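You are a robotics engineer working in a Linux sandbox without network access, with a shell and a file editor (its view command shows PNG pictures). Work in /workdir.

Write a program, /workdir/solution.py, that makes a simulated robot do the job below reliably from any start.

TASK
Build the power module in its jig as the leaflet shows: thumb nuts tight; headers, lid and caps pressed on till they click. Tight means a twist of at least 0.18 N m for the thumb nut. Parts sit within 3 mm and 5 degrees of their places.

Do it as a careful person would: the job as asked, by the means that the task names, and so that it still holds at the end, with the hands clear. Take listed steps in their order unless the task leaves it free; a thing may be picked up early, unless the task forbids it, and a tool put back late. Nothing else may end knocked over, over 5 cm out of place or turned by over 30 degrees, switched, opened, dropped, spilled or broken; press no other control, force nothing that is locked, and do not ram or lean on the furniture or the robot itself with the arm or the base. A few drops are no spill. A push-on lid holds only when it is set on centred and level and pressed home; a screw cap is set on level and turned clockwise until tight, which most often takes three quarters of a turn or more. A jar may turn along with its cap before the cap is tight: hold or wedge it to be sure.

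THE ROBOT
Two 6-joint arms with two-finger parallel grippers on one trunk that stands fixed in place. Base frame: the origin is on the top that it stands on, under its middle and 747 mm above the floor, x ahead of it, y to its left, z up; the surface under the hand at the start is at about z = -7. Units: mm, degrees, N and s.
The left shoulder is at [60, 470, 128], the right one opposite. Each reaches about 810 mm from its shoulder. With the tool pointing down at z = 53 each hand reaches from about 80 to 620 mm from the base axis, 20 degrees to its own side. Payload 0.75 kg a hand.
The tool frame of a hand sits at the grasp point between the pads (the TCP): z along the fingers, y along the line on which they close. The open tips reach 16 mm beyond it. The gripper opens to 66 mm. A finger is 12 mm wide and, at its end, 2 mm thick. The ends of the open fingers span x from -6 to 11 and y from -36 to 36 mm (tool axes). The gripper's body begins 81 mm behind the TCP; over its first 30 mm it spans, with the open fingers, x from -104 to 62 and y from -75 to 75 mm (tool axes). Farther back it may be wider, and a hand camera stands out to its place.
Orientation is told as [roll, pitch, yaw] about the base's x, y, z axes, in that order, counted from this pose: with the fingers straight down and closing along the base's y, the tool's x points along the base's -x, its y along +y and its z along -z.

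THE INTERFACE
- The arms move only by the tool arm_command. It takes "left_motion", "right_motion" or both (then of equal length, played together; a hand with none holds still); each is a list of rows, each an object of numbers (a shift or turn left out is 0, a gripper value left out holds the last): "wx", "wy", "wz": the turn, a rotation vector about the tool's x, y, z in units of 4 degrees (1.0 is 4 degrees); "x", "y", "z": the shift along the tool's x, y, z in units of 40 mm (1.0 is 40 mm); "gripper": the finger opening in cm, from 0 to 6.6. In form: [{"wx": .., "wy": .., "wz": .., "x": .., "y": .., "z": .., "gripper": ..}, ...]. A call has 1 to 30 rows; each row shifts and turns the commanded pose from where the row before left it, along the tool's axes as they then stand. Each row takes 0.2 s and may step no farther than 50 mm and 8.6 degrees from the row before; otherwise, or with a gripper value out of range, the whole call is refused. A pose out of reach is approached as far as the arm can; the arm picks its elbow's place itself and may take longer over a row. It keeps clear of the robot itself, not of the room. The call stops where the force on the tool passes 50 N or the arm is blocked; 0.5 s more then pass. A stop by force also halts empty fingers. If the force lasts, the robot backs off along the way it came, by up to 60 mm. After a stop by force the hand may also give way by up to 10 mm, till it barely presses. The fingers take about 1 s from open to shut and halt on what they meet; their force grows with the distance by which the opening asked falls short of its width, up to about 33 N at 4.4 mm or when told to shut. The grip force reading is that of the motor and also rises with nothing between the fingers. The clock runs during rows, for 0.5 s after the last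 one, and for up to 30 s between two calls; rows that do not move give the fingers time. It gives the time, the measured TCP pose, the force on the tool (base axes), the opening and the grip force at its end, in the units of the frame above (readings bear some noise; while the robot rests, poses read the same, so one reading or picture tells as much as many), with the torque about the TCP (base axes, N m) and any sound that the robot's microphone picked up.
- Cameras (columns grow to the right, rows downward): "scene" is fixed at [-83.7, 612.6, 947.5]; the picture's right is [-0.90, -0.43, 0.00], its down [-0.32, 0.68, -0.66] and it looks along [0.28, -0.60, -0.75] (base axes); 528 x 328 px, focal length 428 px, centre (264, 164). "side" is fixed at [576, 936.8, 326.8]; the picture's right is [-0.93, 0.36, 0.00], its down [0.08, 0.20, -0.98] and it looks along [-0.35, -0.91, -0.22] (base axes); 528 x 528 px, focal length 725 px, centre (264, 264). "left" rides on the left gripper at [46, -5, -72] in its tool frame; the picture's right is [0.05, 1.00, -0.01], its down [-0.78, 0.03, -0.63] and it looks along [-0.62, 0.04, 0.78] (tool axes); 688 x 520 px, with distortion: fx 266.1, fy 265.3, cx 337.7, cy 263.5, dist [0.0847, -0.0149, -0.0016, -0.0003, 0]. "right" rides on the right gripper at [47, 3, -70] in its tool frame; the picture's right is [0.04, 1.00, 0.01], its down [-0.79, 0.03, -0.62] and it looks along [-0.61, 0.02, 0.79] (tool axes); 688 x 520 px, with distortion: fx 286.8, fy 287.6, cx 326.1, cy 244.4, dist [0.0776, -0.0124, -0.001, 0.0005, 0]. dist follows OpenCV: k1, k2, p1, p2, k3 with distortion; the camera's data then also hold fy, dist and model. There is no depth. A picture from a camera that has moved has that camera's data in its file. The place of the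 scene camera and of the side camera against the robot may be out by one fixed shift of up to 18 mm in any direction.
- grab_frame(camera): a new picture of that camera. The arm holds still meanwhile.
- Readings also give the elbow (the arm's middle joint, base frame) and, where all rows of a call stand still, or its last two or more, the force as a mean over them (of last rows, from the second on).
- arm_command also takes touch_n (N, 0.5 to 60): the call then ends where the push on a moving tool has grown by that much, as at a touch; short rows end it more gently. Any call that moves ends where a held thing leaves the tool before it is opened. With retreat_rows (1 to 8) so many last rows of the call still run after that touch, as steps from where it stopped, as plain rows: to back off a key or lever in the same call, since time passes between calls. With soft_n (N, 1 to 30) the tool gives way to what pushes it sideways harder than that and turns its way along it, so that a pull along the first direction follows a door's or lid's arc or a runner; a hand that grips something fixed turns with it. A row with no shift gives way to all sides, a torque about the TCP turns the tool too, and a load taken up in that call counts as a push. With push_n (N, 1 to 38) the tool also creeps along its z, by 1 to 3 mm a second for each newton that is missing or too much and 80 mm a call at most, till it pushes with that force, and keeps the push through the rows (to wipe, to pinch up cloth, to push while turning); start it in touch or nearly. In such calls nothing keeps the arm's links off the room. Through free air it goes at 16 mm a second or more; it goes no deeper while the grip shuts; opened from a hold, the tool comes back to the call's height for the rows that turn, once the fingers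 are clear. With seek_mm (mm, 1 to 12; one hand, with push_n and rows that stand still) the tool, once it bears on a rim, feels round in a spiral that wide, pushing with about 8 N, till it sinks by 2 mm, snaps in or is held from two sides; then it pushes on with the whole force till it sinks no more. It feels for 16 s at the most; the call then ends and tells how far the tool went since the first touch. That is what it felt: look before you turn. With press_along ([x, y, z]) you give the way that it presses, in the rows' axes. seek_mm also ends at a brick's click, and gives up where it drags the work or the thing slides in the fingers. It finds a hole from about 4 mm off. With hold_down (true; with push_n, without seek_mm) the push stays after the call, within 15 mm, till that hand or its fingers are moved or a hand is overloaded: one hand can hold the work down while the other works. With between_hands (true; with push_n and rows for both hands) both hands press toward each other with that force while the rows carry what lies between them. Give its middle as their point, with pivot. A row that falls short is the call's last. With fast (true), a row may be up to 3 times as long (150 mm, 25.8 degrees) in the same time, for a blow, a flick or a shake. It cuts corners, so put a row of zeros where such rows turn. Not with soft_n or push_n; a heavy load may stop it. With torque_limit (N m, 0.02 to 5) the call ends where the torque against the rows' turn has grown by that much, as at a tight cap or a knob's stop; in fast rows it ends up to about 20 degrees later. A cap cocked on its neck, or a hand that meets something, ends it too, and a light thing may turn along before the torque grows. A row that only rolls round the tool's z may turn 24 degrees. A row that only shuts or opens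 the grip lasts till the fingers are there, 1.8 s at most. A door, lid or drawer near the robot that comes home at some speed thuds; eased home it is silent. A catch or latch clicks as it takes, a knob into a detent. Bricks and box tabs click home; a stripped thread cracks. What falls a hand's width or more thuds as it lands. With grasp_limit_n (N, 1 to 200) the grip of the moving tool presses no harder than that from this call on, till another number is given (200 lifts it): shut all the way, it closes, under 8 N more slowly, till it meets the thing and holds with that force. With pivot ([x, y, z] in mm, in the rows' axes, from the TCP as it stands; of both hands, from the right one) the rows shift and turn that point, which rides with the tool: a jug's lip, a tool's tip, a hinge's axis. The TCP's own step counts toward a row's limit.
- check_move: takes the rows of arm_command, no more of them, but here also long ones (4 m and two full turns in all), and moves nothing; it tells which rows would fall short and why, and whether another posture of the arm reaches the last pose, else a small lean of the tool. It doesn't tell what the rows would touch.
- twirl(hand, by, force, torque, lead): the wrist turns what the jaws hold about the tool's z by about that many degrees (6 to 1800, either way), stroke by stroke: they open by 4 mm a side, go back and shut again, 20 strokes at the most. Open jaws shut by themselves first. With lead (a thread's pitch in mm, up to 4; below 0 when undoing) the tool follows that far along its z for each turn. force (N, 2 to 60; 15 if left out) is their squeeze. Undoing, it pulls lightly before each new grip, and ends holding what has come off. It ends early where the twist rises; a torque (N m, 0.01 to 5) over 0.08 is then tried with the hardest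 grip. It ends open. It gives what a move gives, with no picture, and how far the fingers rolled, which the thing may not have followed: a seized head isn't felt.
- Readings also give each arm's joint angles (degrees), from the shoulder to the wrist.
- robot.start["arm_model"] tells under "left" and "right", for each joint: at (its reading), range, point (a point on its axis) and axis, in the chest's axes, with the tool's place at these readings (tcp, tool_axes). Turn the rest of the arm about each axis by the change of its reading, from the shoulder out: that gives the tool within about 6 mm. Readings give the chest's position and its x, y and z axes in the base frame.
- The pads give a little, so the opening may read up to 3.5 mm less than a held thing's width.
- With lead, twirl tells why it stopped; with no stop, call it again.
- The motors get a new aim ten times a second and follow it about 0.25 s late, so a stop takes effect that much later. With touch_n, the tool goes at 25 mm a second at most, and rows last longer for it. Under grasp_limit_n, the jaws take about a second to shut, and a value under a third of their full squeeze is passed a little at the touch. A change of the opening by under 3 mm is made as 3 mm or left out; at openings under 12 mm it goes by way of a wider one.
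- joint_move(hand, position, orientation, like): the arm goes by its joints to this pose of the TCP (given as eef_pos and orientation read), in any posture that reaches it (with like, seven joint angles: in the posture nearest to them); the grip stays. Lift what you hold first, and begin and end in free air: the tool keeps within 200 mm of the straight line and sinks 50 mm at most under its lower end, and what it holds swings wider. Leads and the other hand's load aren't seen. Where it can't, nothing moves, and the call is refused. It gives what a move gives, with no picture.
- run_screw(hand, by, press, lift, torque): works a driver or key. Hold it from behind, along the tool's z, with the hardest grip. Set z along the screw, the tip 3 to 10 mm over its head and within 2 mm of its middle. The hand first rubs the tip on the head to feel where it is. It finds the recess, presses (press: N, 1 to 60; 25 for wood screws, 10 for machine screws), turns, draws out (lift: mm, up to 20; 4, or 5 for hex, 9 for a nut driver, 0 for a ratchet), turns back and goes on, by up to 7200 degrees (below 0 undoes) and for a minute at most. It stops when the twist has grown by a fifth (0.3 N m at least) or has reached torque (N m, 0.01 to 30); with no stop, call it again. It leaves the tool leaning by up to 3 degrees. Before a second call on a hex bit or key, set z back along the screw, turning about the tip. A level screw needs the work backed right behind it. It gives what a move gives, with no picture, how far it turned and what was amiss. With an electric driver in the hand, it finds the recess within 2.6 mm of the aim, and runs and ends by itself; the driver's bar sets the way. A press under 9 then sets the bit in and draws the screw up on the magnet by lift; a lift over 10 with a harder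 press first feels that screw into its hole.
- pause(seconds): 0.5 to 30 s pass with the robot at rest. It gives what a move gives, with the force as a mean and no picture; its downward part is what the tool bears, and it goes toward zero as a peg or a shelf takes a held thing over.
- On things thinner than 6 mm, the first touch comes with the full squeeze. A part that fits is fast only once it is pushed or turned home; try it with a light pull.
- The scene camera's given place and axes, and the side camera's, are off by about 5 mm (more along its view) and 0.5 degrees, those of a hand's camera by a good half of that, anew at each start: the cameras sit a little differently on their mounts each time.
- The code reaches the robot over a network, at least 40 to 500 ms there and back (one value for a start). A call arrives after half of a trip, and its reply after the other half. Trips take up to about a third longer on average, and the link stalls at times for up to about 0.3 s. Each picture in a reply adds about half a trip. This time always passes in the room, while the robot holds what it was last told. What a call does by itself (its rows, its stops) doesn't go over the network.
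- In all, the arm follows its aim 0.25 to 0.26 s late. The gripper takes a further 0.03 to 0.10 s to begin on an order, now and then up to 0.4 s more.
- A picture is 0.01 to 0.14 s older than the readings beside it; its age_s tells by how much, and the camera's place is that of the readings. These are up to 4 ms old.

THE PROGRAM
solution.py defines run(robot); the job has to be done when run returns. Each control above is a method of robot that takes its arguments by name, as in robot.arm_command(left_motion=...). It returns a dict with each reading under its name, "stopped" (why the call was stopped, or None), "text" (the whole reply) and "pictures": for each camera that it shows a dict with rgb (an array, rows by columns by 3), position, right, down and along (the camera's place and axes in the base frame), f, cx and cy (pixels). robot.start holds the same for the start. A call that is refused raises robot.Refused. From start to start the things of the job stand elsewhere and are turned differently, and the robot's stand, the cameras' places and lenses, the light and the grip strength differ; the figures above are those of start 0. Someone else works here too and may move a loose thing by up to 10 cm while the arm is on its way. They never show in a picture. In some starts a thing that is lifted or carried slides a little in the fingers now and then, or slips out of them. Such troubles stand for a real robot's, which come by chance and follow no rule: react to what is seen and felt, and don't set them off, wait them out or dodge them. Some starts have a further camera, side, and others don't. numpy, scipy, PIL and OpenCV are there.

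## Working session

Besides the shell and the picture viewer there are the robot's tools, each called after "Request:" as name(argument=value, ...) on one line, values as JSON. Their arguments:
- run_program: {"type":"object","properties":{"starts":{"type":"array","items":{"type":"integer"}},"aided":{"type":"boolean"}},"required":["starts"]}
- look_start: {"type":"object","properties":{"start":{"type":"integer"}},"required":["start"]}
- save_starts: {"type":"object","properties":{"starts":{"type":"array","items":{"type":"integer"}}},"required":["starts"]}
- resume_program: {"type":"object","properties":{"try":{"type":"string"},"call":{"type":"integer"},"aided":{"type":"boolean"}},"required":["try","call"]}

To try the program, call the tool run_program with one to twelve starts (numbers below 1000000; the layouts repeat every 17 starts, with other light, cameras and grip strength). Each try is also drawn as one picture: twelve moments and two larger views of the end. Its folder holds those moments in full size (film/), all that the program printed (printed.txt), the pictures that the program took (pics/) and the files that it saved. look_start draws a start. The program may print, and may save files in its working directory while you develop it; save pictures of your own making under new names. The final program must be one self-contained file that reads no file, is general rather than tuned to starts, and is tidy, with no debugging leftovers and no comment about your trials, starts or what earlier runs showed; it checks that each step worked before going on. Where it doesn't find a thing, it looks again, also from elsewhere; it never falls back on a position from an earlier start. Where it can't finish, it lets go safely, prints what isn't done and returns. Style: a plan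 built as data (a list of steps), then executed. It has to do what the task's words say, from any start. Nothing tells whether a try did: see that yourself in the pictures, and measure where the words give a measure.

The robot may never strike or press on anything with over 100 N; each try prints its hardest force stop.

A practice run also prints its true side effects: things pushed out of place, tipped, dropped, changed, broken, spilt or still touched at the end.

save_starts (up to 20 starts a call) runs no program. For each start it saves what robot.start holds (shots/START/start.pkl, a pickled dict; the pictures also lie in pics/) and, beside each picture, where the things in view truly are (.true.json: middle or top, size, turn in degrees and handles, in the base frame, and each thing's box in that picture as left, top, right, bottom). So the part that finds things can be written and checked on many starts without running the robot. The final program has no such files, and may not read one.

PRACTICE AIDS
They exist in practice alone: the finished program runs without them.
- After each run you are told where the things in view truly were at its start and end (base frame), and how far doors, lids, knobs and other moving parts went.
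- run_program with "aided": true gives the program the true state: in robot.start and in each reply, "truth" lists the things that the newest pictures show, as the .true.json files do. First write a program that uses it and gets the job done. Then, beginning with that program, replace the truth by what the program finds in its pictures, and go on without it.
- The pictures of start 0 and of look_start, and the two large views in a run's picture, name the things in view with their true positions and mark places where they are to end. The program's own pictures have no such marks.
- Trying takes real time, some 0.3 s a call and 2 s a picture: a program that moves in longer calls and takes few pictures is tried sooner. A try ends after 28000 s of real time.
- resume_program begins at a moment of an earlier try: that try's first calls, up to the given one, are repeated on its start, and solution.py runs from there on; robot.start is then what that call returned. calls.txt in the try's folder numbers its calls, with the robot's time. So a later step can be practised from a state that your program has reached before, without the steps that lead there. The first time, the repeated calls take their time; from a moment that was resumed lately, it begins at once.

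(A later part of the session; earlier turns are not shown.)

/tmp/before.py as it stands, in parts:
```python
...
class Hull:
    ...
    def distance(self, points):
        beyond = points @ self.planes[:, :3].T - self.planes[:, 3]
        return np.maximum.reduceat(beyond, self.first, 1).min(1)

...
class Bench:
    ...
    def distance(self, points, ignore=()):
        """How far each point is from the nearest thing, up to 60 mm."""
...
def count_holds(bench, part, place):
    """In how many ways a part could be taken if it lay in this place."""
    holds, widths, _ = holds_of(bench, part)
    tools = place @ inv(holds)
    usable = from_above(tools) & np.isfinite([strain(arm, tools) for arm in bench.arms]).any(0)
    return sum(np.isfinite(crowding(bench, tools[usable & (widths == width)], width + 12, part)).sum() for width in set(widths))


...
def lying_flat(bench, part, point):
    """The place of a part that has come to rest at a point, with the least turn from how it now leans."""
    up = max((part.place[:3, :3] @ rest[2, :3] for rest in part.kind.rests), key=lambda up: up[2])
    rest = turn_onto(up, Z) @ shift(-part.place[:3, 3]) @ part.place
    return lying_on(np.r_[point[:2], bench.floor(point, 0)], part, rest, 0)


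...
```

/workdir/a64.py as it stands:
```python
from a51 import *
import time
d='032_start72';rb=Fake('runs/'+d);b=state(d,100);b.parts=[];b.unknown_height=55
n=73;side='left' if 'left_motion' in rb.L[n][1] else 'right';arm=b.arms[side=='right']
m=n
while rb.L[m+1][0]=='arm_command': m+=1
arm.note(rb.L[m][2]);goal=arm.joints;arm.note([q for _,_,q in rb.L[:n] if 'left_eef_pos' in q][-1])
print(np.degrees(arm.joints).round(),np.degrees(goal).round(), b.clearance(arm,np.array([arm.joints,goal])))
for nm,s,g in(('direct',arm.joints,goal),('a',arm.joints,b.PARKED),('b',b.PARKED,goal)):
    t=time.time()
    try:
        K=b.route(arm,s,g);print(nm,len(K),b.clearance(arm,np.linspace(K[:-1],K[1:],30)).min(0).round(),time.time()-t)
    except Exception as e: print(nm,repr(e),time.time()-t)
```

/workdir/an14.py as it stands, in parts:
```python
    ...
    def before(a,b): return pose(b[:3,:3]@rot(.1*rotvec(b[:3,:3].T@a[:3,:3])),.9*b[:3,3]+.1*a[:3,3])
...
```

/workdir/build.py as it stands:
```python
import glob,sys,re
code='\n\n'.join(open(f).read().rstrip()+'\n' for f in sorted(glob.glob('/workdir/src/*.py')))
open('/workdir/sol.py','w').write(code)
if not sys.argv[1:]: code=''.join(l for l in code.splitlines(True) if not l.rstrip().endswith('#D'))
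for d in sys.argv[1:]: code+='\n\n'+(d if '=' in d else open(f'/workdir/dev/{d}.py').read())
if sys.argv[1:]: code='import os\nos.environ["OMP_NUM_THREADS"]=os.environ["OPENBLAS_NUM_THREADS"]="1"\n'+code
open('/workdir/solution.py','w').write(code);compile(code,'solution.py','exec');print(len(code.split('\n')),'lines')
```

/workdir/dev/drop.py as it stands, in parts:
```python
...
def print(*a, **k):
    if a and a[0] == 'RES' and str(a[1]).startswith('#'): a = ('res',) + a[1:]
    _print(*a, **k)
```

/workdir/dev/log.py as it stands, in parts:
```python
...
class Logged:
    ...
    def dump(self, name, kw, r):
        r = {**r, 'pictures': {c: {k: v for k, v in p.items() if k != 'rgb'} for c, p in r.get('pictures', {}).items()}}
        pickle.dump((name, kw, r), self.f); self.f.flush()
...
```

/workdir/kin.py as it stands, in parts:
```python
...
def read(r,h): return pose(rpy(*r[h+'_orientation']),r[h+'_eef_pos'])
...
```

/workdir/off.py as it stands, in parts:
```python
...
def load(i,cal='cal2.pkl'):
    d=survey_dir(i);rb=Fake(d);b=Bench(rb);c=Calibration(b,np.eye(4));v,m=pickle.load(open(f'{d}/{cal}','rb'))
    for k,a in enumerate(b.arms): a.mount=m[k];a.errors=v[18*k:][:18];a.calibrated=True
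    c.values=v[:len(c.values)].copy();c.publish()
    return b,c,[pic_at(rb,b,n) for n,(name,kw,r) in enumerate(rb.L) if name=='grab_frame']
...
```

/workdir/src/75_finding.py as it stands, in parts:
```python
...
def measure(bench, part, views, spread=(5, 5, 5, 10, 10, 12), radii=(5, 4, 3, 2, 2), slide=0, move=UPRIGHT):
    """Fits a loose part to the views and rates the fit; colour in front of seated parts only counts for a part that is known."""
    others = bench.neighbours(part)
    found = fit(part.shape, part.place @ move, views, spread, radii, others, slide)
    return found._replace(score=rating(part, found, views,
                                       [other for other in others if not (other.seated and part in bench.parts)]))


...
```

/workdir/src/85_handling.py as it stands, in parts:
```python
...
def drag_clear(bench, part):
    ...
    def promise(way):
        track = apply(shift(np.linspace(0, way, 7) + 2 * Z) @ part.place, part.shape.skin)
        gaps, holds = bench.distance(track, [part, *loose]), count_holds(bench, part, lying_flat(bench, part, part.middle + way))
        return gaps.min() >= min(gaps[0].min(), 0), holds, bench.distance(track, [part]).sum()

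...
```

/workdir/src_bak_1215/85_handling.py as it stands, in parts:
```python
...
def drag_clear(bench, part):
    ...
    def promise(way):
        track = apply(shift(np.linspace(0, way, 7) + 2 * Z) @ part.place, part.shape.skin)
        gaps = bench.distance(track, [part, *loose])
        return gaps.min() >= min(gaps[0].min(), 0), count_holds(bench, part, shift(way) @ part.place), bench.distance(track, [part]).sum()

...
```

```bash
cd /workdir && python3 build.py >/dev/null && python3 - <<'E'
import ast
print('same tree:',ast.dump(ast.parse(open('/tmp/before.py').read()))==ast.dump(ast.parse(open('solution.py').read())))
E
python3 - <<'E'
def sub(f,a,b):
    p='/workdir/src/'+f;s=open(p).read();assert s.count(a)==1,(f,a);open(p,'w').write(s.replace(a,b))
sub('85_handling.py',"gaps, holds = bench.distance(track, [part, *loose]), count_holds(bench, part, lying_flat(bench, part, part.middle + way))",
"gaps = bench.distance(track, [part, *loose])\n        holds = count_holds(bench, part, lying_flat(bench, part, part.middle + way))")
sub('75_finding.py',"Fits a loose part to the views and rates the fit; colour in front of seated parts only counts for a part that is known.",
"Fits a loose part to the views and rates it; colour in front of seated parts only counts for a known part.")
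E
python3 build.py; awk 'length>124' solution.py | wc -l; wc -l solution.py; python3 -c "import solution"; diff /tmp/before.py solution.py | head -150; python3 a64.py; md5sum solution.py
```

```text
same tree: True
2212 lines
0
2211 solution.py
347c347,348
<         return steps[best] + between, usable[line, best] * peak ** 2 / (peak ** 2 + 40), (clipped * contrast * abs(contrast)).sum(1)
---
>         return (steps[best] + between, usable[line, best] * peak ** 2 / (peak ** 2 + 40),
>                 (clipped * contrast * abs(contrast)).sum(1))
425c426,427
<             matches[index] = [slope, offset + normals @ jump + slope[:, :3] @ slacks[index, :3], weight, offset - glare * slacks[index, 3]]
---
>             matches[index] = [slope, offset + normals @ jump + slope[:, :3] @ slacks[index, :3],
>                               weight, offset - glare * slacks[index, 3]]
722c724,725
<         self.send([*(aim + angle * DEG * np.c_[0 * star, 0 * star, 0 * star, np.cos(star), np.sin(star), np.sin(2 * star)]), aim])
---
>         self.send([*(aim + angle * DEG * np.c_[0 * star, 0 * star, 0 * star,
>                                                np.cos(star), np.sin(star), np.sin(2 * star)]), aim])
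761c764,765
<     'trunk': ([Solid(Disc(112), -20, 45), Solid(box(80, 80), 45, 105), Solid(box(150, 64, TRUNK_FRONT - 75), 105, 700)], [], 30),
---
>     'trunk': ([Solid(Disc(112), -20, 45), Solid(box(80, 80), 45, 105),
>                Solid(box(150, 64, TRUNK_FRONT - 75), 105, 700)], [], 30),
844c848,849
<         self.fixtures = {arm.side + ' arm': Thing('arm base', model('arm base'), arm.shoulder @ spin('z', -arm.sign * 90 * DEG))
---
>         self.fixtures = {arm.side + ' arm': Thing('arm base', model('arm base'),
>                                                   arm.shoulder @ spin('z', -arm.sign * 90 * DEG))
1031c1036,1037
<         return np.sqrt(np.trace(slopes @ self.covariance[np.ix_(columns, columns)] @ slopes.T)) * 300 / np.linalg.norm(middle)
---
>         return (np.sqrt(np.trace(slopes @ self.covariance[np.ix_(columns, columns)] @ slopes.T))
>                 * 300 / np.linalg.norm(middle))
1106c1112,1113
<         floors = np.hstack([sheet(self.bench.fixtures[name].place @ shift(5.5 * Z), 180, 220, 12) for name in list(LANDMARKS)[1:]])
---
>         floors = np.hstack([sheet(self.bench.fixtures[name].place @ shift(5.5 * Z), 180, 220, 12)
>                             for name in list(LANDMARKS)[1:]])
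1111c1118,1119
<             arm.grey = np.nanmedian([picture.colours_at(floors) for picture in self.pictures if picture.arm is arm], (0, 1, 2))
---
>             arm.grey = np.nanmedian([picture.colours_at(floors) for picture in self.pictures if picture.arm is arm],
>                                     (0, 1, 2))
1149c1157,1158
<             yield Spot(picture, colour, middles[k], at, stats[k, 2:4].max() / 2, area, hue, distance * (1 + slant ** 2 + 2 * cut))
---
>             yield Spot(picture, colour, middles[k], at, stats[k, 2:4].max() / 2, area, hue,
>                        distance * (1 + slant ** 2 + 2 * cut))
1173c1182,1183
<         if unseen < .5 and distance < 480 and slant < 70 * DEG and not hidden_by(bench.fixtures.values(), middle[None] + 4 * Z, eye)[0]:
---
>         if (unseen < .5 and distance < 480 and slant < 70 * DEG
>                 and not hidden_by(bench.fixtures.values(), middle[None] + 4 * Z, eye)[0]):
1192c1202
<     """Fits a loose part to the views and rates the fit; colour in front of seated parts only counts for a part that is known."""
---
>     """Fits a loose part to the views and rates it; colour in front of seated parts only counts for a known part."""
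1195c1205,1206
<     return found._replace(score=rating(part, found, views, [other for other in others if not (other.seated and part in bench.parts)]))
---
>     return found._replace(score=rating(part, found, views,
>                                        [other for other in others if not (other.seated and part in bench.parts)]))
1218c1229,1230
<         (thing.shape.distance(apply(inv(thing.place), skin)) < 0).mean() > .1 for thing in map(bench.fixtures.get, LANDMARKS))
---
>         (thing.shape.distance(apply(inv(thing.place), skin)) < 0).mean() > .1
>         for thing in map(bench.fixtures.get, LANDMARKS))
1253c1265,1266
<         alike = [part for part in bench.parts if part.kind.colour == spot.colour and part.score >= SURE_FIT and not part.seated]
---
>         alike = [part for part in bench.parts
>                  if part.kind.colour == spot.colour and part.score >= SURE_FIT and not part.seated]
1267c1280,1281
< JIG_MARKS = (('white', (0, -40, 10), 300, 1500), ('white', (0, 0, BED), 3000, 8000), ('warm', (-65, -38.3, 10), 60, 300))   # with areas
---
> JIG_MARKS = (('white', (0, -40, 10), 300, 1500), ('white', (0, 0, BED), 3000, 8000),
>              ('warm', (-65, -38.3, 10), 60, 300))   # with areas
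1351c1365,1366
<             bench.travel(arm, postures[np.argmin(2 * askew + abs(tools[:, :3, 0] @ guess[:3, 0]) + abs(postures - arm.joints).max(1) / 5)])
---
>             bench.travel(arm, postures[np.argmin(2 * askew + abs(tools[:, :3, 0] @ guess[:3, 0])
>                                                  + abs(postures - arm.joints).max(1) / 5)])
1476c1491,1492
<     return sum(np.isfinite(crowding(bench, tools[usable & (widths == width)], width + 12, part)).sum() for width in set(widths))
---
>     return sum(np.isfinite(crowding(bench, tools[usable & (widths == width)], width + 12, part)).sum()
>                for width in set(widths))
1549c1565,1566
<             return Grasp(part, bench.arms[arm], holds[hold], widths[hold], part.place, places[way[1]], len(way) == 2, to_go[0])
---
>             return Grasp(part, bench.arms[arm], holds[hold], widths[hold], part.place, places[way[1]],
>                          len(way) == 2, to_go[0])
1595c1612,1613
<     postures = bench.viewpoints(arm, part.middle, 110 + size * np.array([.5, 1.2, 1.2]) + [0, 0, 70], (0, 20, 40), around(8))
---
>     postures = bench.viewpoints(arm, part.middle, 110 + size * np.array([.5, 1.2, 1.2]) + [0, 0, 70],
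>                                 (0, 20, 40), around(8))
1600,1601c1618,1621
<         apart = np.min([0 * sides[:, 0] + .9] + [angle_between(sides, old.camera[:3, 3] - part.middle) for old in pictures], 0)
<         bench.travel(arm, postures[np.argmin(abs(postures - arm.joints).max(1) + np.linalg.norm(sides, axis=1) / 50 - 4 * apart)])
---
>         apart = np.min([0 * sides[:, 0] + .9]
>                        + [angle_between(sides, old.camera[:3, 3] - part.middle) for old in pictures], 0)
>         bench.travel(arm, postures[np.argmin(abs(postures - arm.joints).max(1)
>                                              + np.linalg.norm(sides, axis=1) / 50 - 4 * apart)])
1692c1712,1713
<         choice = next((k for k in np.argsort(effort) if askew[k] < 62 * DEG and not hidden_by(others, face[None, :3, 3], eyes[k], 1)[0]), None)
---
>         choice = next((k for k in np.argsort(effort)
>                        if askew[k] < 62 * DEG and not hidden_by(others, face[None, :3, 3], eyes[k], 1)[0]), None)
1702c1723,1724
<         return max((measure(bench, part, views, (3, 3, 2, 5, 5, 8), slide=10, move=move) for move in moves), key=lambda found: found.score)
---
>         return max((measure(bench, part, views, (3, 3, 2, 5, 5, 8), slide=10, move=move) for move in moves),
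>                    key=lambda found: found.score)
1709c1731,1732
<         found = best_fit([end @ spin('x', 9 * a * DEG) @ spin('y', 9 * b * DEG) for end in ends for a in THREE for b in THREE])
---
>         found = best_fit([end @ spin('x', 9 * a * DEG) @ spin('y', 9 * b * DEG)
>                           for end in ends for a in THREE for b in THREE])
1738c1761,1762
<         found = max((fit(part.shape, start, views, (2, 2, 4, 4, 4, 3), (6, 4, 3, 2, 2), bench.neighbours(part)) for start in starts),
---
>         found = max((fit(part.shape, start, views, (2, 2, 4, 4, 4, 3), (6, 4, 3, 2, 2), bench.neighbours(part))
>                      for start in starts),
1802c1826,1827
<         best = max((fit(shape, twist(np.r_[depth * Z, turn * DEG]) @ hold, views, (.4, .4, 1, 1, 3, 1), (8, 6, 4, 3, 2, 2), slide=reach)
---
>         best = max((fit(shape, twist(np.r_[depth * Z, turn * DEG]) @ hold, views,
>                         (.4, .4, 1, 1, 3, 1), (8, 6, 4, 3, 2, 2), slide=reach)
1921c1946,1947
<     costs = [strain(arm, tools) + abs(np.nan_to_num(arm.solve(tools)[:, 5])) / 3 + (arm is not bench.busy) for arm in bench.arms]
---
>     costs = [strain(arm, tools) + abs(np.nan_to_num(arm.solve(tools)[:, 5])) / 3 + (arm is not bench.busy)
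>              for arm in bench.arms]
1936c1962,1963
<         gaps, holds = bench.distance(track, [part, *loose]), count_holds(bench, part, lying_flat(bench, part, part.middle + way))
---
>         gaps = bench.distance(track, [part, *loose])
>         holds = count_holds(bench, part, lying_flat(bench, part, part.middle + way))
[ 83.  44.  33. -20. 111. -74.] [104.  -5. 103. -21.  83. -89.] [34.45 23.57]
direct Trouble('the right arm has no free way') 0.26931095123291016
a 24 [34. 34. 38. 38. 38. 38. 38. 38. 38. 38. 38. 38. 38. 38. 38. 38. 38. 38. 38. 38. 38. 38. 38.] 0.03728818893432617
b 30 [38. 38. 38. 38. 38. 38. 38. 38. 38. 38. 38. 38. 38. 38. 38. 38. 38. 38. 38. 38. 38. 38. 38. 38. 38. 38. 38. 32. 24.] 0.04796195030212402
55b539da7e5036a19315858357d01841  solution.py
```

Request:
run_program(starts=[78,80,82,86,87,88,89,90,91,92,93,94], aided=false)

```text
start 78: the program ran to its end; ended at 1432 s after 985 calls; force stops 0; side effects: none; picture: runs/038_start78/film.png
truly, at the start (base frame, mm): copper base plate middle [321.0, 318.0, 13.0], turned -96.0 degrees; module housing middle [229.0, 277.0, 8.0], turned -99.0 degrees; chip substrate middle [391.0, -228.0, 19.0], turned -50.0 degrees; chip substrate middle [122.0, -13.0, 14.0], turned 34.0 degrees; chip substrate middle [228.0, -373.0, 14.0], turned 26.0 degrees; thumb nut middle [230.0, -200.0, 15.0], turned -86.0 degrees; thumb nut middle [531.0, -304.0, 9.0], turned 150.0 degrees; blue signal header middle [473.0, -76.0, 0.0], turned -118.0 degrees; green signal header middle [358.0, -372.0, 0.0], turned -105.0 degrees; yellow signal header middle [231.0, -142.0, 6.0], turned 25.0 degrees; module lid middle [415.0, 58.0, 4.0], turned 61.0 degrees; terminal cap middle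 [153.0, -117.0, 3.0], turned 177.0 degrees; terminal cap middle [414.0, -63.0, 3.0], turned 132.0 degrees; terminal cap middle [525.0, -255.0, 3.0], turned -15.0 degrees; leaflet middle [623.0, 15.0, 129.0], turned -100.0 degrees
truly, at the end (base frame, mm): copper base plate middle [286.0, 54.0, 22.0], turned -99.0 degrees; module housing middle [286.0, 54.0, 31.0], turned -99.0 degrees; chip substrate middle [292.0, 53.0, 41.0], turned -99.0 degrees; chip substrate middle [297.0, 84.0, 41.0], turned -99.0 degrees; chip substrate middle [286.0, 21.0, 41.0], turned -99.0 degrees; thumb nut middle [296.0, 120.0, 45.0], turned -84.0 degrees; thumb nut middle [276.0, -12.0, 45.0], turned 176.0 degrees; blue signal header middle [272.0, 88.0, 43.0], turned 81.0 degrees; green signal header middle [267.0, 57.0, 43.0], turned 81.0 degrees; yellow signal header middle [262.0, 25.0, 43.0], turned -99.0 degrees; module lid middle [291.0, 53.0, 39.0], turned -99.0 degrees; terminal cap middle [299.0, 52.0, 54.0], turned 50.0 degrees; terminal cap middle [304.0, 83.0, 54.0], turned -127.0 degrees; terminal cap middle [294.0, 20.0, 54.0], turned -87.0 degrees
The power module is built.

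start 80: the program ran to its end; ended at 1317 s after 958 calls; force stops 0; side effects: none; picture: runs/038_start80/film.png
truly, at the start (base frame, mm): copper base plate middle [220.0, 260.0, 9.0], turned -75.0 degrees; module housing middle [280.0, 130.0, 5.0], turned -174.0 degrees; chip substrate middle [233.0, -414.0, 12.0], turned -22.0 degrees; chip substrate middle [413.0, -5.0, 12.0], turned -39.0 degrees; chip substrate middle [389.0, -290.0, 17.0], turned 21.0 degrees; thumb nut middle [523.0, -412.0, 6.0], turned 114.0 degrees; thumb nut middle [297.0, -405.0, 6.0], turned 64.0 degrees; blue signal header middle [208.0, -55.0, -3.0], turned -61.0 degrees; green signal header middle [282.0, -317.0, 3.0], turned -138.0 degrees; yellow signal header middle [482.0, -18.0, -3.0], turned -174.0 degrees; module lid middle [449.0, 340.0, 4.0], turned -40.0 degrees; terminal cap middle [476.0, 39.0, 0.0], turned 23.0 degrees; terminal cap middle [213.0, -1.0, 0.0], turned -13.0 degrees; terminal cap middle [379.0, -240.0, 6.0], turned 22.0 degrees; leaflet middle [611.0, 1.0, 126.0], turned -81.0 degrees
truly, at the end (base frame, mm): copper base plate middle [306.0, -16.0, 20.0], turned -80.0 degrees; module housing middle [306.0, -16.0, 30.0], turned -80.0 degrees; chip substrate middle [319.0, -48.0, 40.0], turned -80.0 degrees; chip substrate middle [306.0, 18.0, 40.0], turned -80.0 degrees; chip substrate middle [312.0, -15.0, 40.0], turned -80.0 degrees; thumb nut middle [318.0, -86.0, 45.0], turned 39.0 degrees; thumb nut middle [294.0, 54.0, 45.0], turned 66.0 degrees; blue signal header middle [280.0, 14.0, 43.0], turned -80.0 degrees; green signal header middle [286.0, -19.0, 43.0], turned 100.0 degrees; yellow signal header middle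 [292.0, -53.0, 43.0], turned 100.0 degrees; module lid middle [312.0, -15.0, 38.0], turned -79.0 degrees; terminal cap middle [320.0, -13.0, 55.0], turned -24.0 degrees; terminal cap middle [314.0, 20.0, 55.0], turned 144.0 degrees; terminal cap middle [326.0, -46.0, 55.0], turned 40.0 degrees
The power module is built.

start 82: the program ran to its end; ended at 1501 s after 984 calls; force stops 0; side effects: none; picture: runs/038_start82/film.png
truly, at the start (base frame, mm): copper base plate middle [308.0, 360.0, 15.0], turned -98.0 degrees; module housing middle [448.0, 369.0, 21.0], turned 151.0 degrees; chip substrate middle [225.0, 93.0, 17.0], turned -23.0 degrees; chip substrate middle [242.0, -73.0, 23.0], turned 103.0 degrees; chip substrate middle [530.0, -246.0, 17.0], turned -60.0 degrees; thumb nut middle [335.0, -153.0, 18.0], turned 105.0 degrees; thumb nut middle [118.0, -125.0, 12.0], turned -66.0 degrees; blue signal header middle [351.0, -104.0, 9.0], turned -125.0 degrees; green signal header middle [490.0, 83.0, 3.0], turned 33.0 degrees; yellow signal header middle [228.0, -365.0, 3.0], turned 92.0 degrees; module lid middle [407.0, 156.0, 8.0], turned -56.0 degrees; terminal cap middle [331.0, -276.0, 12.0], turned 99.0 degrees; terminal cap middle [200.0, -96.0, 12.0], turned -95.0 degrees; terminal cap middle [196.0, -143.0, 12.0], turned 149.0 degrees; leaflet middle [633.0, 103.0, 132.0], turned -95.0 degrees
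truly, at the end (base frame, mm): copper base plate middle [297.0, 88.0, 26.0], turned -98.0 degrees; module housing middle [297.0, 88.0, 36.0], turned -98.0 degrees; chip substrate middle [308.0, 121.0, 46.0], turned -98.0 degrees; chip substrate middle [303.0, 88.0, 46.0], turned -98.0 degrees; chip substrate middle [299.0, 54.0, 46.0], turned -98.0 degrees; thumb nut middle [307.0, 159.0, 51.0], turned 41.0 degrees; thumb nut middle [287.0, 18.0, 51.0], turned 45.0 degrees; blue signal header middle [282.0, 125.0, 49.0], turned 82.0 degrees; green signal header middle [277.0, 91.0, 49.0], turned 82.0 degrees; yellow signal header middle [272.0, 57.0, 49.0], turned 82.0 degrees; module lid middle [303.0, 87.0, 44.0], turned -99.0 degrees; terminal cap middle [307.0, 53.0, 61.0], turned 75.0 degrees; terminal cap middle [316.0, 120.0, 61.0], turned -150.0 degrees; terminal cap middle [311.0, 87.0, 61.0], turned -79.0 degrees
The power module is built.

start 86: the program ran to its end; ended at 1914 s after 1027 calls; force stops 0; side effects: none; picture: runs/038_start86/film.png
truly, at the start (base frame, mm): copper base plate middle [166.0, 255.0, 8.0], turned -83.0 degrees; module housing middle [293.0, 347.0, 8.0], turned -144.0 degrees; chip substrate middle [377.0, -435.0, 11.0], turned -149.0 degrees; chip substrate middle [206.0, -162.0, 14.0], turned 17.0 degrees; chip substrate middle [546.0, -315.0, 11.0], turned -78.0 degrees; thumb nut middle [339.0, -60.0, 6.0], turned 117.0 degrees; thumb nut middle [68.0, -174.0, 6.0], turned 81.0 degrees; blue signal header middle [427.0, -44.0, -4.0], turned 68.0 degrees; green signal header middle [430.0, -440.0, -4.0], turned 52.0 degrees; yellow signal header middle [220.0, -257.0, 2.0], turned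 -107.0 degrees; module lid middle [391.0, 71.0, 0.0], turned -174.0 degrees; terminal cap middle [465.0, -309.0, 0.0], turned 158.0 degrees; terminal cap middle [354.0, -251.0, 6.0], turned -26.0 degrees; terminal cap middle [31.0, -296.0, 0.0], turned 52.0 degrees
truly, at the end (base frame, mm): copper base plate middle [229.0, -15.0, 19.0], turned -87.0 degrees; module housing middle [229.0, -16.0, 29.0], turned -87.0 degrees; chip substrate middle [238.0, -50.0, 40.0], turned -87.0 degrees; chip substrate middle [235.0, 19.0, 40.0], turned -87.0 degrees; chip substrate middle [236.0, -16.0, 40.0], turned -87.0 degrees; thumb nut middle [226.0, 56.0, 45.0], turned -134.0 degrees; thumb nut middle [232.0, -87.0, 45.0], turned -143.0 degrees; blue signal header middle [207.0, 17.0, 42.0], turned 93.0 degrees; green signal header middle [209.0, -17.0, 42.0], turned 94.0 degrees; yellow signal header middle [211.0, -51.0, 42.0], turned -88.0 degrees; module lid middle [235.0, -16.0, 38.0], turned -87.0 degrees; terminal cap middle [246.0, -50.0, 54.0], turned 167.0 degrees; terminal cap middle [242.0, 19.0, 54.0], turned -81.0 degrees; terminal cap middle [244.0, -15.0, 54.0], turned 133.0 degrees
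The power module is built.

start 87: the program ran to its end; ended at 1451 s after 1020 calls; force stops 0; side effects: none; picture: runs/038_start87/film.png
truly, at the start (base frame, mm): copper base plate middle [204.0, 302.0, 13.0], turned -59.0 degrees; module housing middle [325.0, 399.0, 16.0], turned 126.0 degrees; chip substrate middle [414.0, -22.0, 16.0], turned -87.0 degrees; chip substrate middle [547.0, -179.0, 16.0], turned 105.0 degrees; chip substrate middle [465.0, -180.0, 22.0], turned -23.0 degrees; thumb nut middle [326.0, -198.0, 17.0], turned -81.0 degrees; thumb nut middle [169.0, -34.0, 11.0], turned -98.0 degrees; blue signal header middle [444.0, -84.0, 6.0], turned 31.0 degrees; green signal header middle [170.0, 42.0, 1.0], turned 96.0 degrees; yellow signal header middle [557.0, -254.0, 1.0], turned 0.0 degrees; module lid middle [367.0, 114.0, 5.0], turned 57.0 degrees; terminal cap middle [358.0, 24.0, 5.0], turned -130.0 degrees; terminal cap middle [149.0, -230.0, 5.0], turned 113.0 degrees; terminal cap middle [475.0, -330.0, 5.0], turned 106.0 degrees; leaflet middle [551.0, 116.0, 130.0], turned -78.0 degrees
truly, at the end (base frame, mm): copper base plate middle [248.0, 37.0, 24.0], turned -77.0 degrees; module housing middle [248.0, 37.0, 34.0], turned -77.0 degrees; chip substrate middle [246.0, 72.0, 45.0], turned -77.0 degrees; chip substrate middle [262.0, 5.0, 45.0], turned -77.0 degrees; chip substrate middle [254.0, 38.0, 45.0], turned -77.0 degrees; thumb nut middle [264.0, -33.0, 50.0], turned -4.0 degrees; thumb nut middle [232.0, 107.0, 50.0], turned 108.0 degrees; blue signal header middle [220.0, 66.0, 47.0], turned 103.0 degrees; green signal header middle [228.0, 33.0, 47.0], turned -77.0 degrees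; yellow signal header middle [236.0, -1.0, 47.0], turned -77.0 degrees; module lid middle [254.0, 38.0, 43.0], turned -77.0 degrees; terminal cap middle [254.0, 73.0, 59.0], turned -167.0 degrees; terminal cap middle [262.0, 40.0, 59.0], turned -179.0 degrees; terminal cap middle [270.0, 6.0, 59.0], turned 111.0 degrees; leaflet middle [551.0, 116.0, 130.0], turned -78.0 degrees
set in the yellow header: the fingers missed the yellow header
The power module is built.

start 88: the program ran to its end; ended at 1393 s after 976 calls; force stops 0; side effects: none; picture: runs/038_start88/film.png
truly, at the start (base frame, mm): copper base plate middle [196.0, 255.0, 11.0], turned -101.0 degrees; module housing middle [318.0, -9.0, 10.0], turned -76.0 degrees; chip substrate middle [254.0, -418.0, 13.0], turned -142.0 degrees; chip substrate middle [437.0, -267.0, 18.0], turned -34.0 degrees; chip substrate middle [217.0, -249.0, 19.0], turned 105.0 degrees; thumb nut middle [409.0, -53.0, 8.0], turned 37.0 degrees; thumb nut middle [325.0, -360.0, 14.0], turned 2.0 degrees; blue signal header middle [137.0, -251.0, -1.0], turned 52.0 degrees; green signal header middle [389.0, -445.0, -1.0], turned -108.0 degrees; yellow signal header middle [292.0, -177.0, 4.0], turned 22.0 degrees; module lid middle [341.0, 230.0, 10.0], turned -129.0 degrees; terminal cap middle [417.0, -354.0, 8.0], turned 72.0 degrees; terminal cap middle [28.0, -281.0, 2.0], turned -152.0 degrees; terminal cap middle [58.0, -89.0, 2.0], turned 160.0 degrees
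truly, at the end (base frame, mm): copper base plate middle [256.0, -13.0, 21.0], turned -88.0 degrees; module housing middle [256.0, -12.0, 31.0], turned -89.0 degrees; chip substrate middle [263.0, -12.0, 41.0], turned -89.0 degrees; chip substrate middle [264.0, -46.0, 41.0], turned -89.0 degrees; chip substrate middle [262.0, 22.0, 41.0], turned -89.0 degrees; thumb nut middle [254.0, 57.0, 46.0], turned 170.0 degrees; thumb nut middle [257.0, -83.0, 46.0], turned 172.0 degrees; blue signal header middle [235.0, 21.0, 44.0], turned 92.0 degrees; green signal header middle [236.0, -13.0, 44.0], turned -89.0 degrees; yellow signal header middle [237.0, -46.0, 44.0], turned 93.0 degrees; module lid middle [262.0, -12.0, 40.0], turned -89.0 degrees; terminal cap middle [271.0, -46.0, 56.0], turned 147.0 degrees; terminal cap middle [271.0, -12.0, 56.0], turned -7.0 degrees; terminal cap middle [270.0, 22.0, 56.0], turned -124.0 degrees
The power module is built.

start 89: the program ran to its end; ended at 1451 s after 1036 calls; force stops 0; side effects: none; picture: runs/038_start89/film.png
truly, at the start (base frame, mm): copper base plate middle [102.0, 271.0, 15.0], turned -87.0 degrees; module housing middle [229.0, 348.0, 19.0], turned -170.0 degrees; chip substrate middle [339.0, -22.0, 16.0], turned 151.0 degrees; chip substrate middle [517.0, -250.0, 16.0], turned 173.0 degrees; chip substrate middle [346.0, -332.0, 22.0], turned 9.0 degrees; thumb nut middle [85.0, -280.0, 12.0], turned 73.0 degrees; thumb nut middle [313.0, -432.0, 12.0], turned -101.0 degrees; blue signal header middle [120.0, -63.0, 3.0], turned -102.0 degrees; green signal header middle [54.0, -152.0, 3.0], turned -108.0 degrees; yellow signal header middle [196.0, -177.0,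 8.0], turned -148.0 degrees; module lid middle [287.0, 81.0, 11.0], turned -154.0 degrees; terminal cap middle [465.0, -267.0, 6.0], turned 157.0 degrees; terminal cap middle [326.0, -142.0, 12.0], turned -61.0 degrees; terminal cap middle [468.0, -209.0, 6.0], turned 134.0 degrees; leaflet middle [482.0, 98.0, 132.0], turned -79.0 degrees
truly, at the end (base frame, mm): copper base plate middle [207.0, 17.0, 24.0], turned -77.0 degrees; module housing middle [207.0, 16.0, 34.0], turned -77.0 degrees; chip substrate middle [206.0, 49.0, 44.0], turned -77.0 degrees; chip substrate middle [221.0, -14.0, 44.0], turned -77.0 degrees; chip substrate middle [213.0, 18.0, 44.0], turned -77.0 degrees; thumb nut middle [192.0, 82.0, 48.0], turned -80.0 degrees; thumb nut middle [223.0, -50.0, 48.0], turned -99.0 degrees; blue signal header middle [181.0, 43.0, 46.0], turned -77.0 degrees; green signal header middle [189.0, 12.0, 46.0], turned 103.0 degrees; yellow signal header middle [196.0, -20.0, 46.0], turned 103.0 degrees; module lid middle [213.0, 17.0, 42.0], turned -77.0 degrees; terminal cap middle [228.0, -12.0, 58.0], turned 178.0 degrees; terminal cap middle [213.0, 51.0, 58.0], turned 64.0 degrees; terminal cap middle [221.0, 19.0, 58.0], turned -135.0 degrees; leaflet middle [482.0, 98.0, 132.0], turned -79.0 degrees
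set in the substrate: the substrate is not where it was
set in the lid: the left arm stopped: stopped in row 6 (left hand): the held thing left the tool; the commanded pose is now the measured one
The power module is built.

start 90: the program ran to its end; ended at 1435 s after 954 calls; force stops 0; side effects: none; picture: runs/038_start90/film.png
truly, at the start (base frame, mm): copper base plate middle [153.0, 259.0, 14.0], turned -79.0 degrees; module housing middle [266.0, 357.0, 12.0], turned 10.0 degrees; chip substrate middle [446.0, -242.0, 22.0], turned -97.0 degrees; chip substrate middle [213.0, -151.0, 16.0], turned -168.0 degrees; chip substrate middle [456.0, -385.0, 16.0], turned 132.0 degrees; thumb nut middle [311.0, -292.0, 17.0], turned 18.0 degrees; thumb nut middle [357.0, -449.0, 11.0], turned 97.0 degrees; blue signal header middle [182.0, -405.0, 2.0], turned 121.0 degrees; yellow signal header middle [500.0, -218.0, 7.0], turned 67.0 degrees; green signal header middle [221.0, -90.0, 2.0], turned 21.0 degrees; module lid middle [269.0, 125.0, 5.0], turned -165.0 degrees; terminal cap middle [365.0, -8.0, 5.0], turned 79.0 degrees; terminal cap middle [433.0, 38.0, 5.0], turned 34.0 degrees; terminal cap middle [426.0, -11.0, 5.0], turned 50.0 degrees; leaflet middle [588.0, 68.0, 131.0], turned -79.0 degrees
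truly, at the end (base frame, mm): copper base plate middle [269.0, -14.0, 25.0], turned -75.0 degrees; module housing middle [269.0, -14.0, 34.0], turned -75.0 degrees; chip substrate middle [275.0, -12.0, 45.0], turned -75.0 degrees; chip substrate middle [267.0, 20.0, 45.0], turned -75.0 degrees; chip substrate middle [284.0, -45.0, 45.0], turned -76.0 degrees; thumb nut middle [251.0, 55.0, 50.0], turned -49.0 degrees; thumb nut middle [287.0, -82.0, 50.0], turned -45.0 degrees; blue signal header middle [241.0, 14.0, 47.0], turned -74.0 degrees; yellow signal header middle [250.0, -19.0, 47.0], turned 105.0 degrees; green signal header middle [258.0, -52.0, 47.0], turned 105.0 degrees; module lid middle [275.0, -13.0, 43.0], turned -75.0 degrees; terminal cap middle [274.0, 22.0, 59.0], turned 50.0 degrees; terminal cap middle [292.0, -43.0, 59.0], turned -3.0 degrees; terminal cap middle [283.0, -10.0, 59.0], turned 110.0 degrees
The power module is built.

start 91: the program ran to its end; ended at 1679 s after 1038 calls; force stops 0; side effects: none; picture: runs/038_start91/film.png
truly, at the start (base frame, mm): copper base plate middle [235.0, 263.0, 9.0], turned -84.0 degrees; module housing middle [398.0, 97.0, 0.0], turned -133.0 degrees; chip substrate middle [273.0, -333.0, 16.0], turned 147.0 degrees; chip substrate middle [142.0, -331.0, 10.0], turned 158.0 degrees; chip substrate middle [561.0, -256.0, 10.0], turned -43.0 degrees; thumb nut middle [505.0, -250.0, 5.0], turned 12.0 degrees; thumb nut middle [373.0, -148.0, 11.0], turned 105.0 degrees; blue signal header middle [422.0, -432.0, -3.0], turned -96.0 degrees; green signal header middle [431.0, -389.0, -3.0], turned -18.0 degrees; yellow signal header middle [138.0, -150.0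, -3.0], turned -61.0 degrees; module lid middle [316.0, 267.0, 7.0], turned 110.0 degrees; terminal cap middle [148.0, -45.0, 0.0], turned -67.0 degrees; terminal cap middle [394.0, -73.0, 0.0], turned -25.0 degrees; terminal cap middle [392.0, -255.0, 5.0], turned 12.0 degrees; leaflet middle [598.0, 23.0, 126.0], turned -84.0 degrees
truly, at the end (base frame, mm): copper base plate middle [277.0, 16.0, 18.0], turned -86.0 degrees; module housing middle [277.0, 16.0, 27.0], turned -86.0 degrees; chip substrate middle [281.0, 48.0, 37.0], turned -86.0 degrees; chip substrate middle [284.0, 17.0, 37.0], turned -86.0 degrees; chip substrate middle [286.0, -16.0, 37.0], turned -87.0 degrees; thumb nut middle [282.0, -51.0, 42.0], turned 140.0 degrees; thumb nut middle [272.0, 83.0, 42.0], turned 170.0 degrees; blue signal header middle [256.0, 46.0, 40.0], turned -86.0 degrees; green signal header middle [258.0, 14.0, 40.0], turned -86.0 degrees; yellow signal header middle [261.0, -18.0, 40.0], turned 94.0 degrees; module lid middle [283.0, 16.0, 35.0], turned -85.0 degrees; terminal cap middle [291.0, 17.0, 51.0], turned 26.0 degrees; terminal cap middle [289.0, 48.0, 51.0], turned 41.0 degrees; terminal cap middle [293.0, -15.0, 51.0], turned 128.0 degrees
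set in the plate: the left arm stopped: stopped (left hand): the held thing left the tool; the commanded pose is now the measured one
set in the housing: the housing is not where it was
The power module is built.

start 92: the program ran to its end; ended at 1803 s after 1005 calls; force stops 0; side effects: none; picture: runs/038_start92/film.png
truly, at the start (base frame, mm): copper base plate middle [209.0, 337.0, 11.0], turned -85.0 degrees; module housing middle [296.0, 280.0, 14.0], turned -79.0 degrees; chip substrate middle [362.0, 110.0, 12.0], turned -98.0 degrees; chip substrate middle [278.0, -189.0, 18.0], turned 52.0 degrees; chip substrate middle [265.0, -253.0, 18.0], turned 174.0 degrees; thumb nut middle [446.0, -130.0, 13.0], turned -76.0 degrees; thumb nut middle [390.0, -17.0, 7.0], turned 94.0 degrees; blue signal header middle [203.0, 31.0, -1.0], turned 118.0 degrees; green signal header middle [285.0, -87.0, -1.0], turned 149.0 degrees; yellow signal header middle [336.0, -370.0, -1.0], turned 142.0 degrees; module lid middle [363.0, 424.0, 8.0], turned -156.0 degrees; terminal cap middle [573.0, -105.0, 2.0], turned 162.0 degrees; terminal cap middle [217.0, -35.0, 2.0], turned -64.0 degrees; terminal cap middle [415.0, -229.0, 7.0], turned -178.0 degrees; leaflet middle [585.0, 136.0, 128.0], turned -84.0 degrees
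truly, at the end (base frame, mm): copper base plate middle [282.0, 67.0, 20.0], turned -83.0 degrees; module housing middle [282.0, 67.0, 30.0], turned -83.0 degrees; chip substrate middle [285.0, 100.0, 40.0], turned -83.0 degrees; chip substrate middle [288.0, 68.0, 40.0], turned -84.0 degrees; chip substrate middle [292.0, 35.0, 40.0], turned -84.0 degrees; thumb nut middle [290.0, 0.0, 44.0], turned 99.0 degrees; thumb nut middle [274.0, 135.0, 44.0], turned -14.0 degrees; blue signal header middle [259.0, 97.0, 42.0], turned 97.0 degrees; green signal header middle [263.0, 65.0, 42.0], turned -83.0 degrees; yellow signal header middle [267.0, 33.0, 42.0], turned 97.0 degrees; module lid middle [288.0, 68.0, 38.0], turned -82.0 degrees; terminal cap middle [300.0, 36.0, 54.0], turned -163.0 degrees; terminal cap middle [292.0, 101.0, 54.0], turned -93.0 degrees; terminal cap middle [296.0, 69.0, 54.0], turned 165.0 degrees; leaflet middle [585.0, 136.0, 128.0], turned -84.0 degrees
set in the yellow header: the yellow header is not where it was
The power module is built.

start 93: the program ran to its end; ended at 1499 s after 1018 calls; force stops 0; side effects: none; picture: runs/038_start93/film.png
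truly, at the start (base frame, mm): copper base plate middle [287.0, 339.0, 15.0], turned -96.0 degrees; module housing middle [448.0, 404.0, 15.0], turned -52.0 degrees; chip substrate middle [367.0, -36.0, 17.0], turned 70.0 degrees; chip substrate middle [292.0, -307.0, 23.0], turned -90.0 degrees; chip substrate middle [536.0, -197.0, 17.0], turned 9.0 degrees; thumb nut middle [384.0, -226.0, 18.0], turned 46.0 degrees; thumb nut middle [374.0, 68.0, 12.0], turned 98.0 degrees; blue signal header middle [210.0, -395.0, 3.0], turned 169.0 degrees; green signal header middle [255.0, -382.0, 3.0], turned -138.0 degrees; yellow signal header middle [145.0, -227.0, 3.0], turned 119.0 degrees; module lid middle [258.0, 183.0, 14.0], turned 82.0 degrees; terminal cap middle [370.0, 15.0, 6.0], turned 51.0 degrees; terminal cap middle [437.0, -41.0, 6.0], turned 153.0 degrees; terminal cap middle [167.0, 30.0, 6.0], turned -145.0 degrees; leaflet middle [594.0, 76.0, 131.0], turned -95.0 degrees
truly, at the end (base frame, mm): copper base plate middle [289.0, 62.0, 25.0], turned -97.0 degrees; module housing middle [289.0, 62.0, 35.0], turned -98.0 degrees; chip substrate middle [300.0, 94.0, 45.0], turned -98.0 degrees; chip substrate middle [295.0, 60.0, 45.0], turned -97.0 degrees; thumb nut middle [280.0, -8.0, 50.0], turned -48.0 degrees; thumb nut middle [298.0, 132.0, 50.0], turned -34.0 degrees; blue signal header middle [273.0, 98.0, 48.0], turned -98.0 degrees; green signal header middle [269.0, 64.0, 48.0], turned -97.0 degrees; yellow signal header middle [265.0, 31.0, 48.0], turned -97.0 degrees; module lid middle [295.0, 61.0, 43.0], turned -98.0 degrees; terminal cap middle [308.0, 93.0, 60.0], turned 84.0 degrees; terminal cap middle [299.0, 27.0, 60.0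], turned 128.0 degrees; terminal cap middle [303.0, 59.0, 60.0], turned -14.0 degrees
set in the substrate: the substrate is not where it was
set in the substrate: the substrate does not sit right
The power module is built.

start 94: the program ran to its end; ended at 1496 s after 1032 calls; force stops 0; side effects: none; picture: runs/038_start94/film.png
truly, at the start (base frame, mm): copper base plate middle [191.0, 296.0, 7.0], turned -69.0 degrees; module housing middle [416.0, -7.0, -1.0], turned -107.0 degrees; chip substrate middle [329.0, -297.0, 15.0], turned -171.0 degrees; chip substrate middle [260.0, -196.0, 15.0], turned -36.0 degrees; chip substrate middle [325.0, -232.0, 15.0], turned 62.0 degrees; thumb nut middle [407.0, 121.0, 4.0], turned 49.0 degrees; thumb nut middle [248.0, -332.0, 10.0], turned 72.0 degrees; blue signal header middle [477.0, -108.0, -5.0], turned -3.0 degrees; green signal header middle [519.0, -179.0, -5.0], turned 163.0 degrees; yellow signal header middle [136.0, -244.0, -5.0], turned -32.0 degrees; module lid middle [116.0, 88.0, -1.0], turned 153.0 degrees; terminal cap middle [211.0, -193.0, 0.0], turned -72.0 degrees; terminal cap middle [411.0, -284.0, 4.0], turned -22.0 degrees; terminal cap middle [445.0, -320.0, 4.0], turned -21.0 degrees; leaflet middle [579.0, 111.0, 124.0], turned -82.0 degrees
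truly, at the end (base frame, mm): copper base plate middle [274.0, 24.0, 17.0], turned -83.0 degrees; module housing middle [274.0, 24.0, 27.0], turned -83.0 degrees; chip substrate middle [284.0, -8.0, 37.0], turned -83.0 degrees; chip substrate middle [277.0, 57.0, 37.0], turned -83.0 degrees; chip substrate middle [280.0, 25.0, 37.0], turned -83.0 degrees; thumb nut middle [266.0, 92.0, 41.0], turned 49.0 degrees; thumb nut middle [282.0, -44.0, 41.0], turned -10.0 degrees; blue signal header middle [251.0, 54.0, 39.0], turned 98.0 degrees; green signal header middle [255.0, 22.0, 39.0], turned 97.0 degrees; yellow signal header middle [259.0, -11.0, 39.0], turned 97.0 degrees; module lid middle [280.0, 25.0, 35.0], turned -82.0 degrees; terminal cap middle [284.0, 58.0, 51.0], turned -165.0 degrees; terminal cap middle [288.0, 26.0, 51.0], turned 71.0 degrees; terminal cap middle [292.0, -7.0, 51.0], turned 15.0 degrees
set in the housing: the right arm stopped: stopped in row 4 (right hand): the held thing left the tool; the commanded pose is now the measured one
set in the housing: the housing is not where it was
The power module is built.
```

View /workdir/runs/038_start93/film.png

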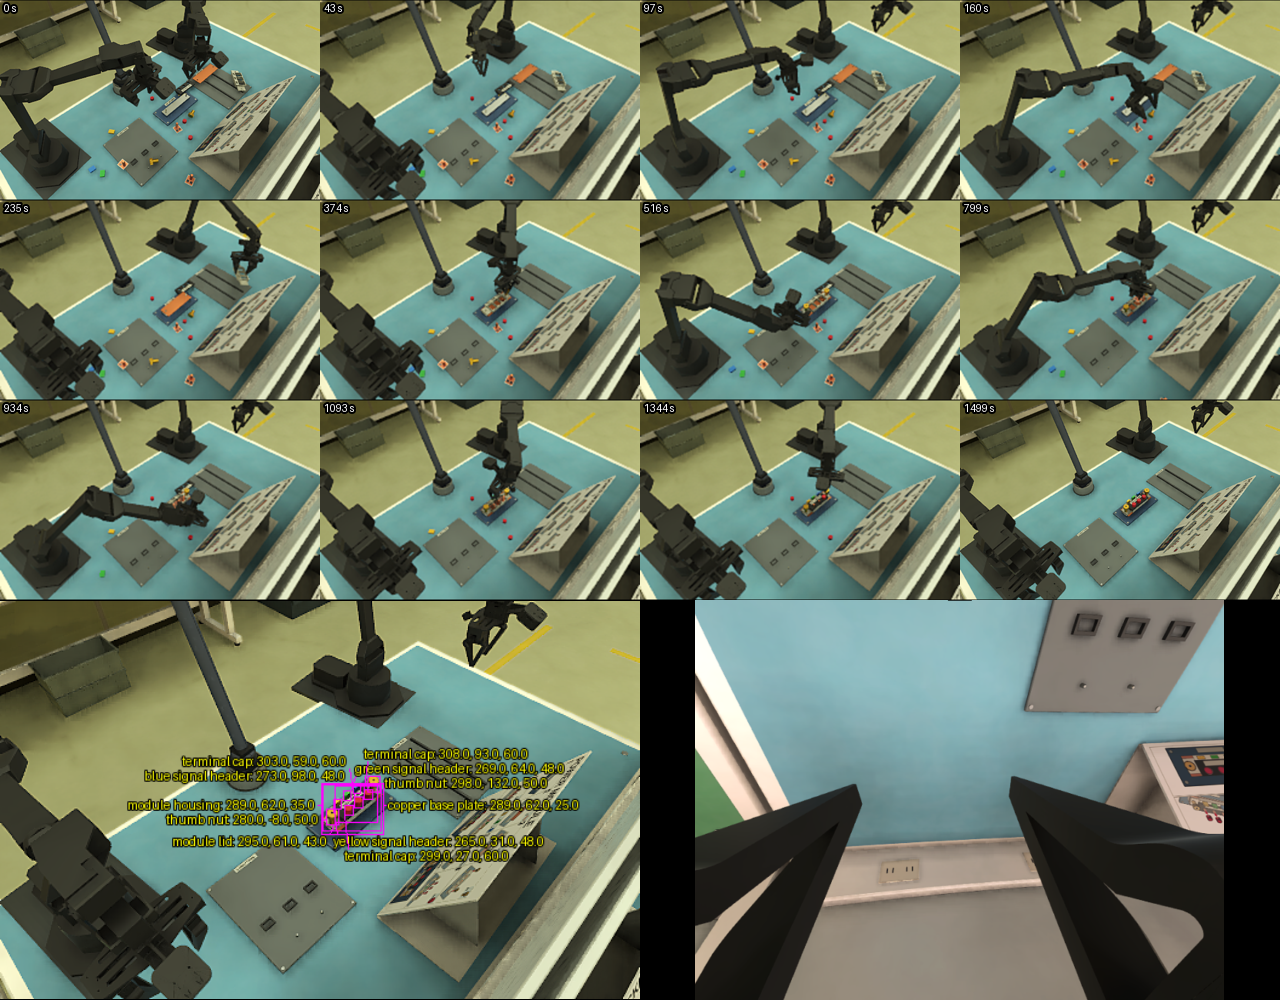

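```bash
cd /workdir && ls runs/038_start93 runs/038_start93/film; ls runs/038_start93/pics | wc -l; ls runs/038_start93/pics | head -10; ls runs/038_start93/pics | tail -6; head -c 1500 runs/038_start93/calls.txt; tail -3 runs/038_start93/calls.txt | cut -c1-400
```

```text
runs/038_start93:
calls.txt
film
film.png
pics
printed.txt
solution.py

runs/038_start93/film:
00_0s.png
01_43s.png
02_97s.png
03_160s.png
04_235s.png
05_374s.png
06_516s.png
07_799s.png
08_934s.png
09_1093s.png
10_1344s.png
11_1499s.png
368
000_left.json
000_left.png
000_right.json
000_right.png
000_scene.json
000_scene.png
000_side.json
000_side.png
001_left.json
001_left.png
979_left.json
979_left.png
981_left.json
981_left.png
989_left.json
989_left.png
1 0.1 s grab_frame
2 0.2 s grab_frame
3 1.1 s joint_move
4 1.9 s joint_move
5 4.7 s arm_command
6 6.8 s arm_command
7 6.9 s grab_frame
8 13.0 s arm_command
9 13.1 s grab_frame
10 16.1 s arm_command
11 16.2 s grab_frame
12 22.4 s arm_command
13 22.5 s grab_frame
14 26.5 s arm_command
15 26.6 s grab_frame
16 29.9 s arm_command
17 30.0 s grab_frame
18 33.8 s arm_command
19 33.9 s grab_frame
20 35.4 s arm_command
21 35.5 s grab_frame
22 38.2 s arm_command
23 38.3 s grab_frame
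24 43.0 s arm_command
25 43.0 s grab_frame
26 46.2 s arm_command
27 46.3 s grab_frame
28 47.8 s arm_command
29 47.9 s grab_frame
30 51.1 s arm_command
31 51.2 s grab_frame
32 53.7 s arm_command
33 53.8 s grab_frame
34 56.3 s arm_command
35 56.4 s grab_frame
36 59.0 s arm_command
37 59.1 s grab_frame
38 61.8 s arm_command
39 61.9 s grab_frame
40 63.8 s arm_command
41 63.9 s grab_frame
42 66.0 s arm_command
43 66.1 s grab_frame
44 68.6 s arm_command
45 68.7 s grab_frame
46 71.8 s arm_command
47 76.0 s arm_command
48 76.1 s grab_frame
49 83.4 s arm_command
50 83.5 s grab_frame
51 86.6 s arm_command
52 86.7 s grab_frame
53 90.7 s arm_command
54 90.8 s grab_frame
55 96.8 s arm_command
56 96.9 s grab_frame
57 103.8 s arm_command
58 103.8 s grab_frame
59 109.9 s arm_command
60 110.0 s grab_frame
61 114.6 s arm_command
62 114.7 s grab_frame
63 119.9 s arm_command
64 120.0 s grab_frame
65 121.4 s arm_command
66 121.5 s grab_frame
67 123.0 s arm_command
68 123.1 s grab_frame
69 124.9 s arm_command
70 125.0 s grab_fram1016 1494.8 s grab_frame
1017 1495.7 s joint_move
1018 1499.4 s arm_command
```

```bash
cd /workdir && cat > chk.py <<'E'
import sys,json,glob,os,cv2,numpy as np
def views(run,pt,lo=0,hi=9999):
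    out=[]
    for f in glob.glob(f'runs/{run}/pics/*.json'):
        n,cam=os.path.basename(f)[:-5].split('_')[:2]
        if cam not in('left','right') or not lo<=int(n)<=hi: continue
        j=json.load(open(f));d=np.array(pt)-j['position'];z=d@j['along']
        if z<30: continue
        u=j['cx']+j['f']*(d@j['right'])/z;v=j['cy']+j['f']*(d@j['down'])/z
        out.append((int(n),f[:-5]+'.png',u,v,z,j['f']))
    return sorted(out)
def crop(v,half,size):
    n,f,u,w,z,F=v;im=cv2.imread(f);s=size/(2*half*F/z)
    o=cv2.warpAffine(im,np.array([[s,0,size/2-s*u],[0,s,size/2-s*w]]),(size,size),flags=cv2.INTER_CUBIC)
    cv2.putText(o,f.split('/')[1][4:]+' '+str(n),(4,16),0,.55,(0,255,255),2);return o
def sheet(L,c,name):
    L=L+[0*L[0]]*(-len(L)%c);cv2.imwrite(name,np.vstack([np.hstack(L[i:i+c]) for i in range(0,len(L),c)]))
if __name__=='__main__':
    V=[v for v in views('038_start93',[291,45,45],480) if 150<v[2]<540 and 60<v[3]<300 and v[4]<230]
    print([v[0] for v in V])
    V=[V[int(i)] for i in np.linspace(0,len(V)-1,12)]
    sheet([crop(v,85,340) for v in V],4,'v/c93.png')
E
python3 chk.py
```

```text
[493, 495, 515, 530, 532, 566, 583, 585, 621, 637, 639, 643, 645, 688, 702, 705, 719, 721, 766, 779, 781, 796, 798, 840, 854, 856, 871, 873, 888, 904, 906, 922, 924, 955, 971, 973, 989, 1000, 1002, 1016, 1018, 1040, 1057, 1059, 1074, 1076]
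```

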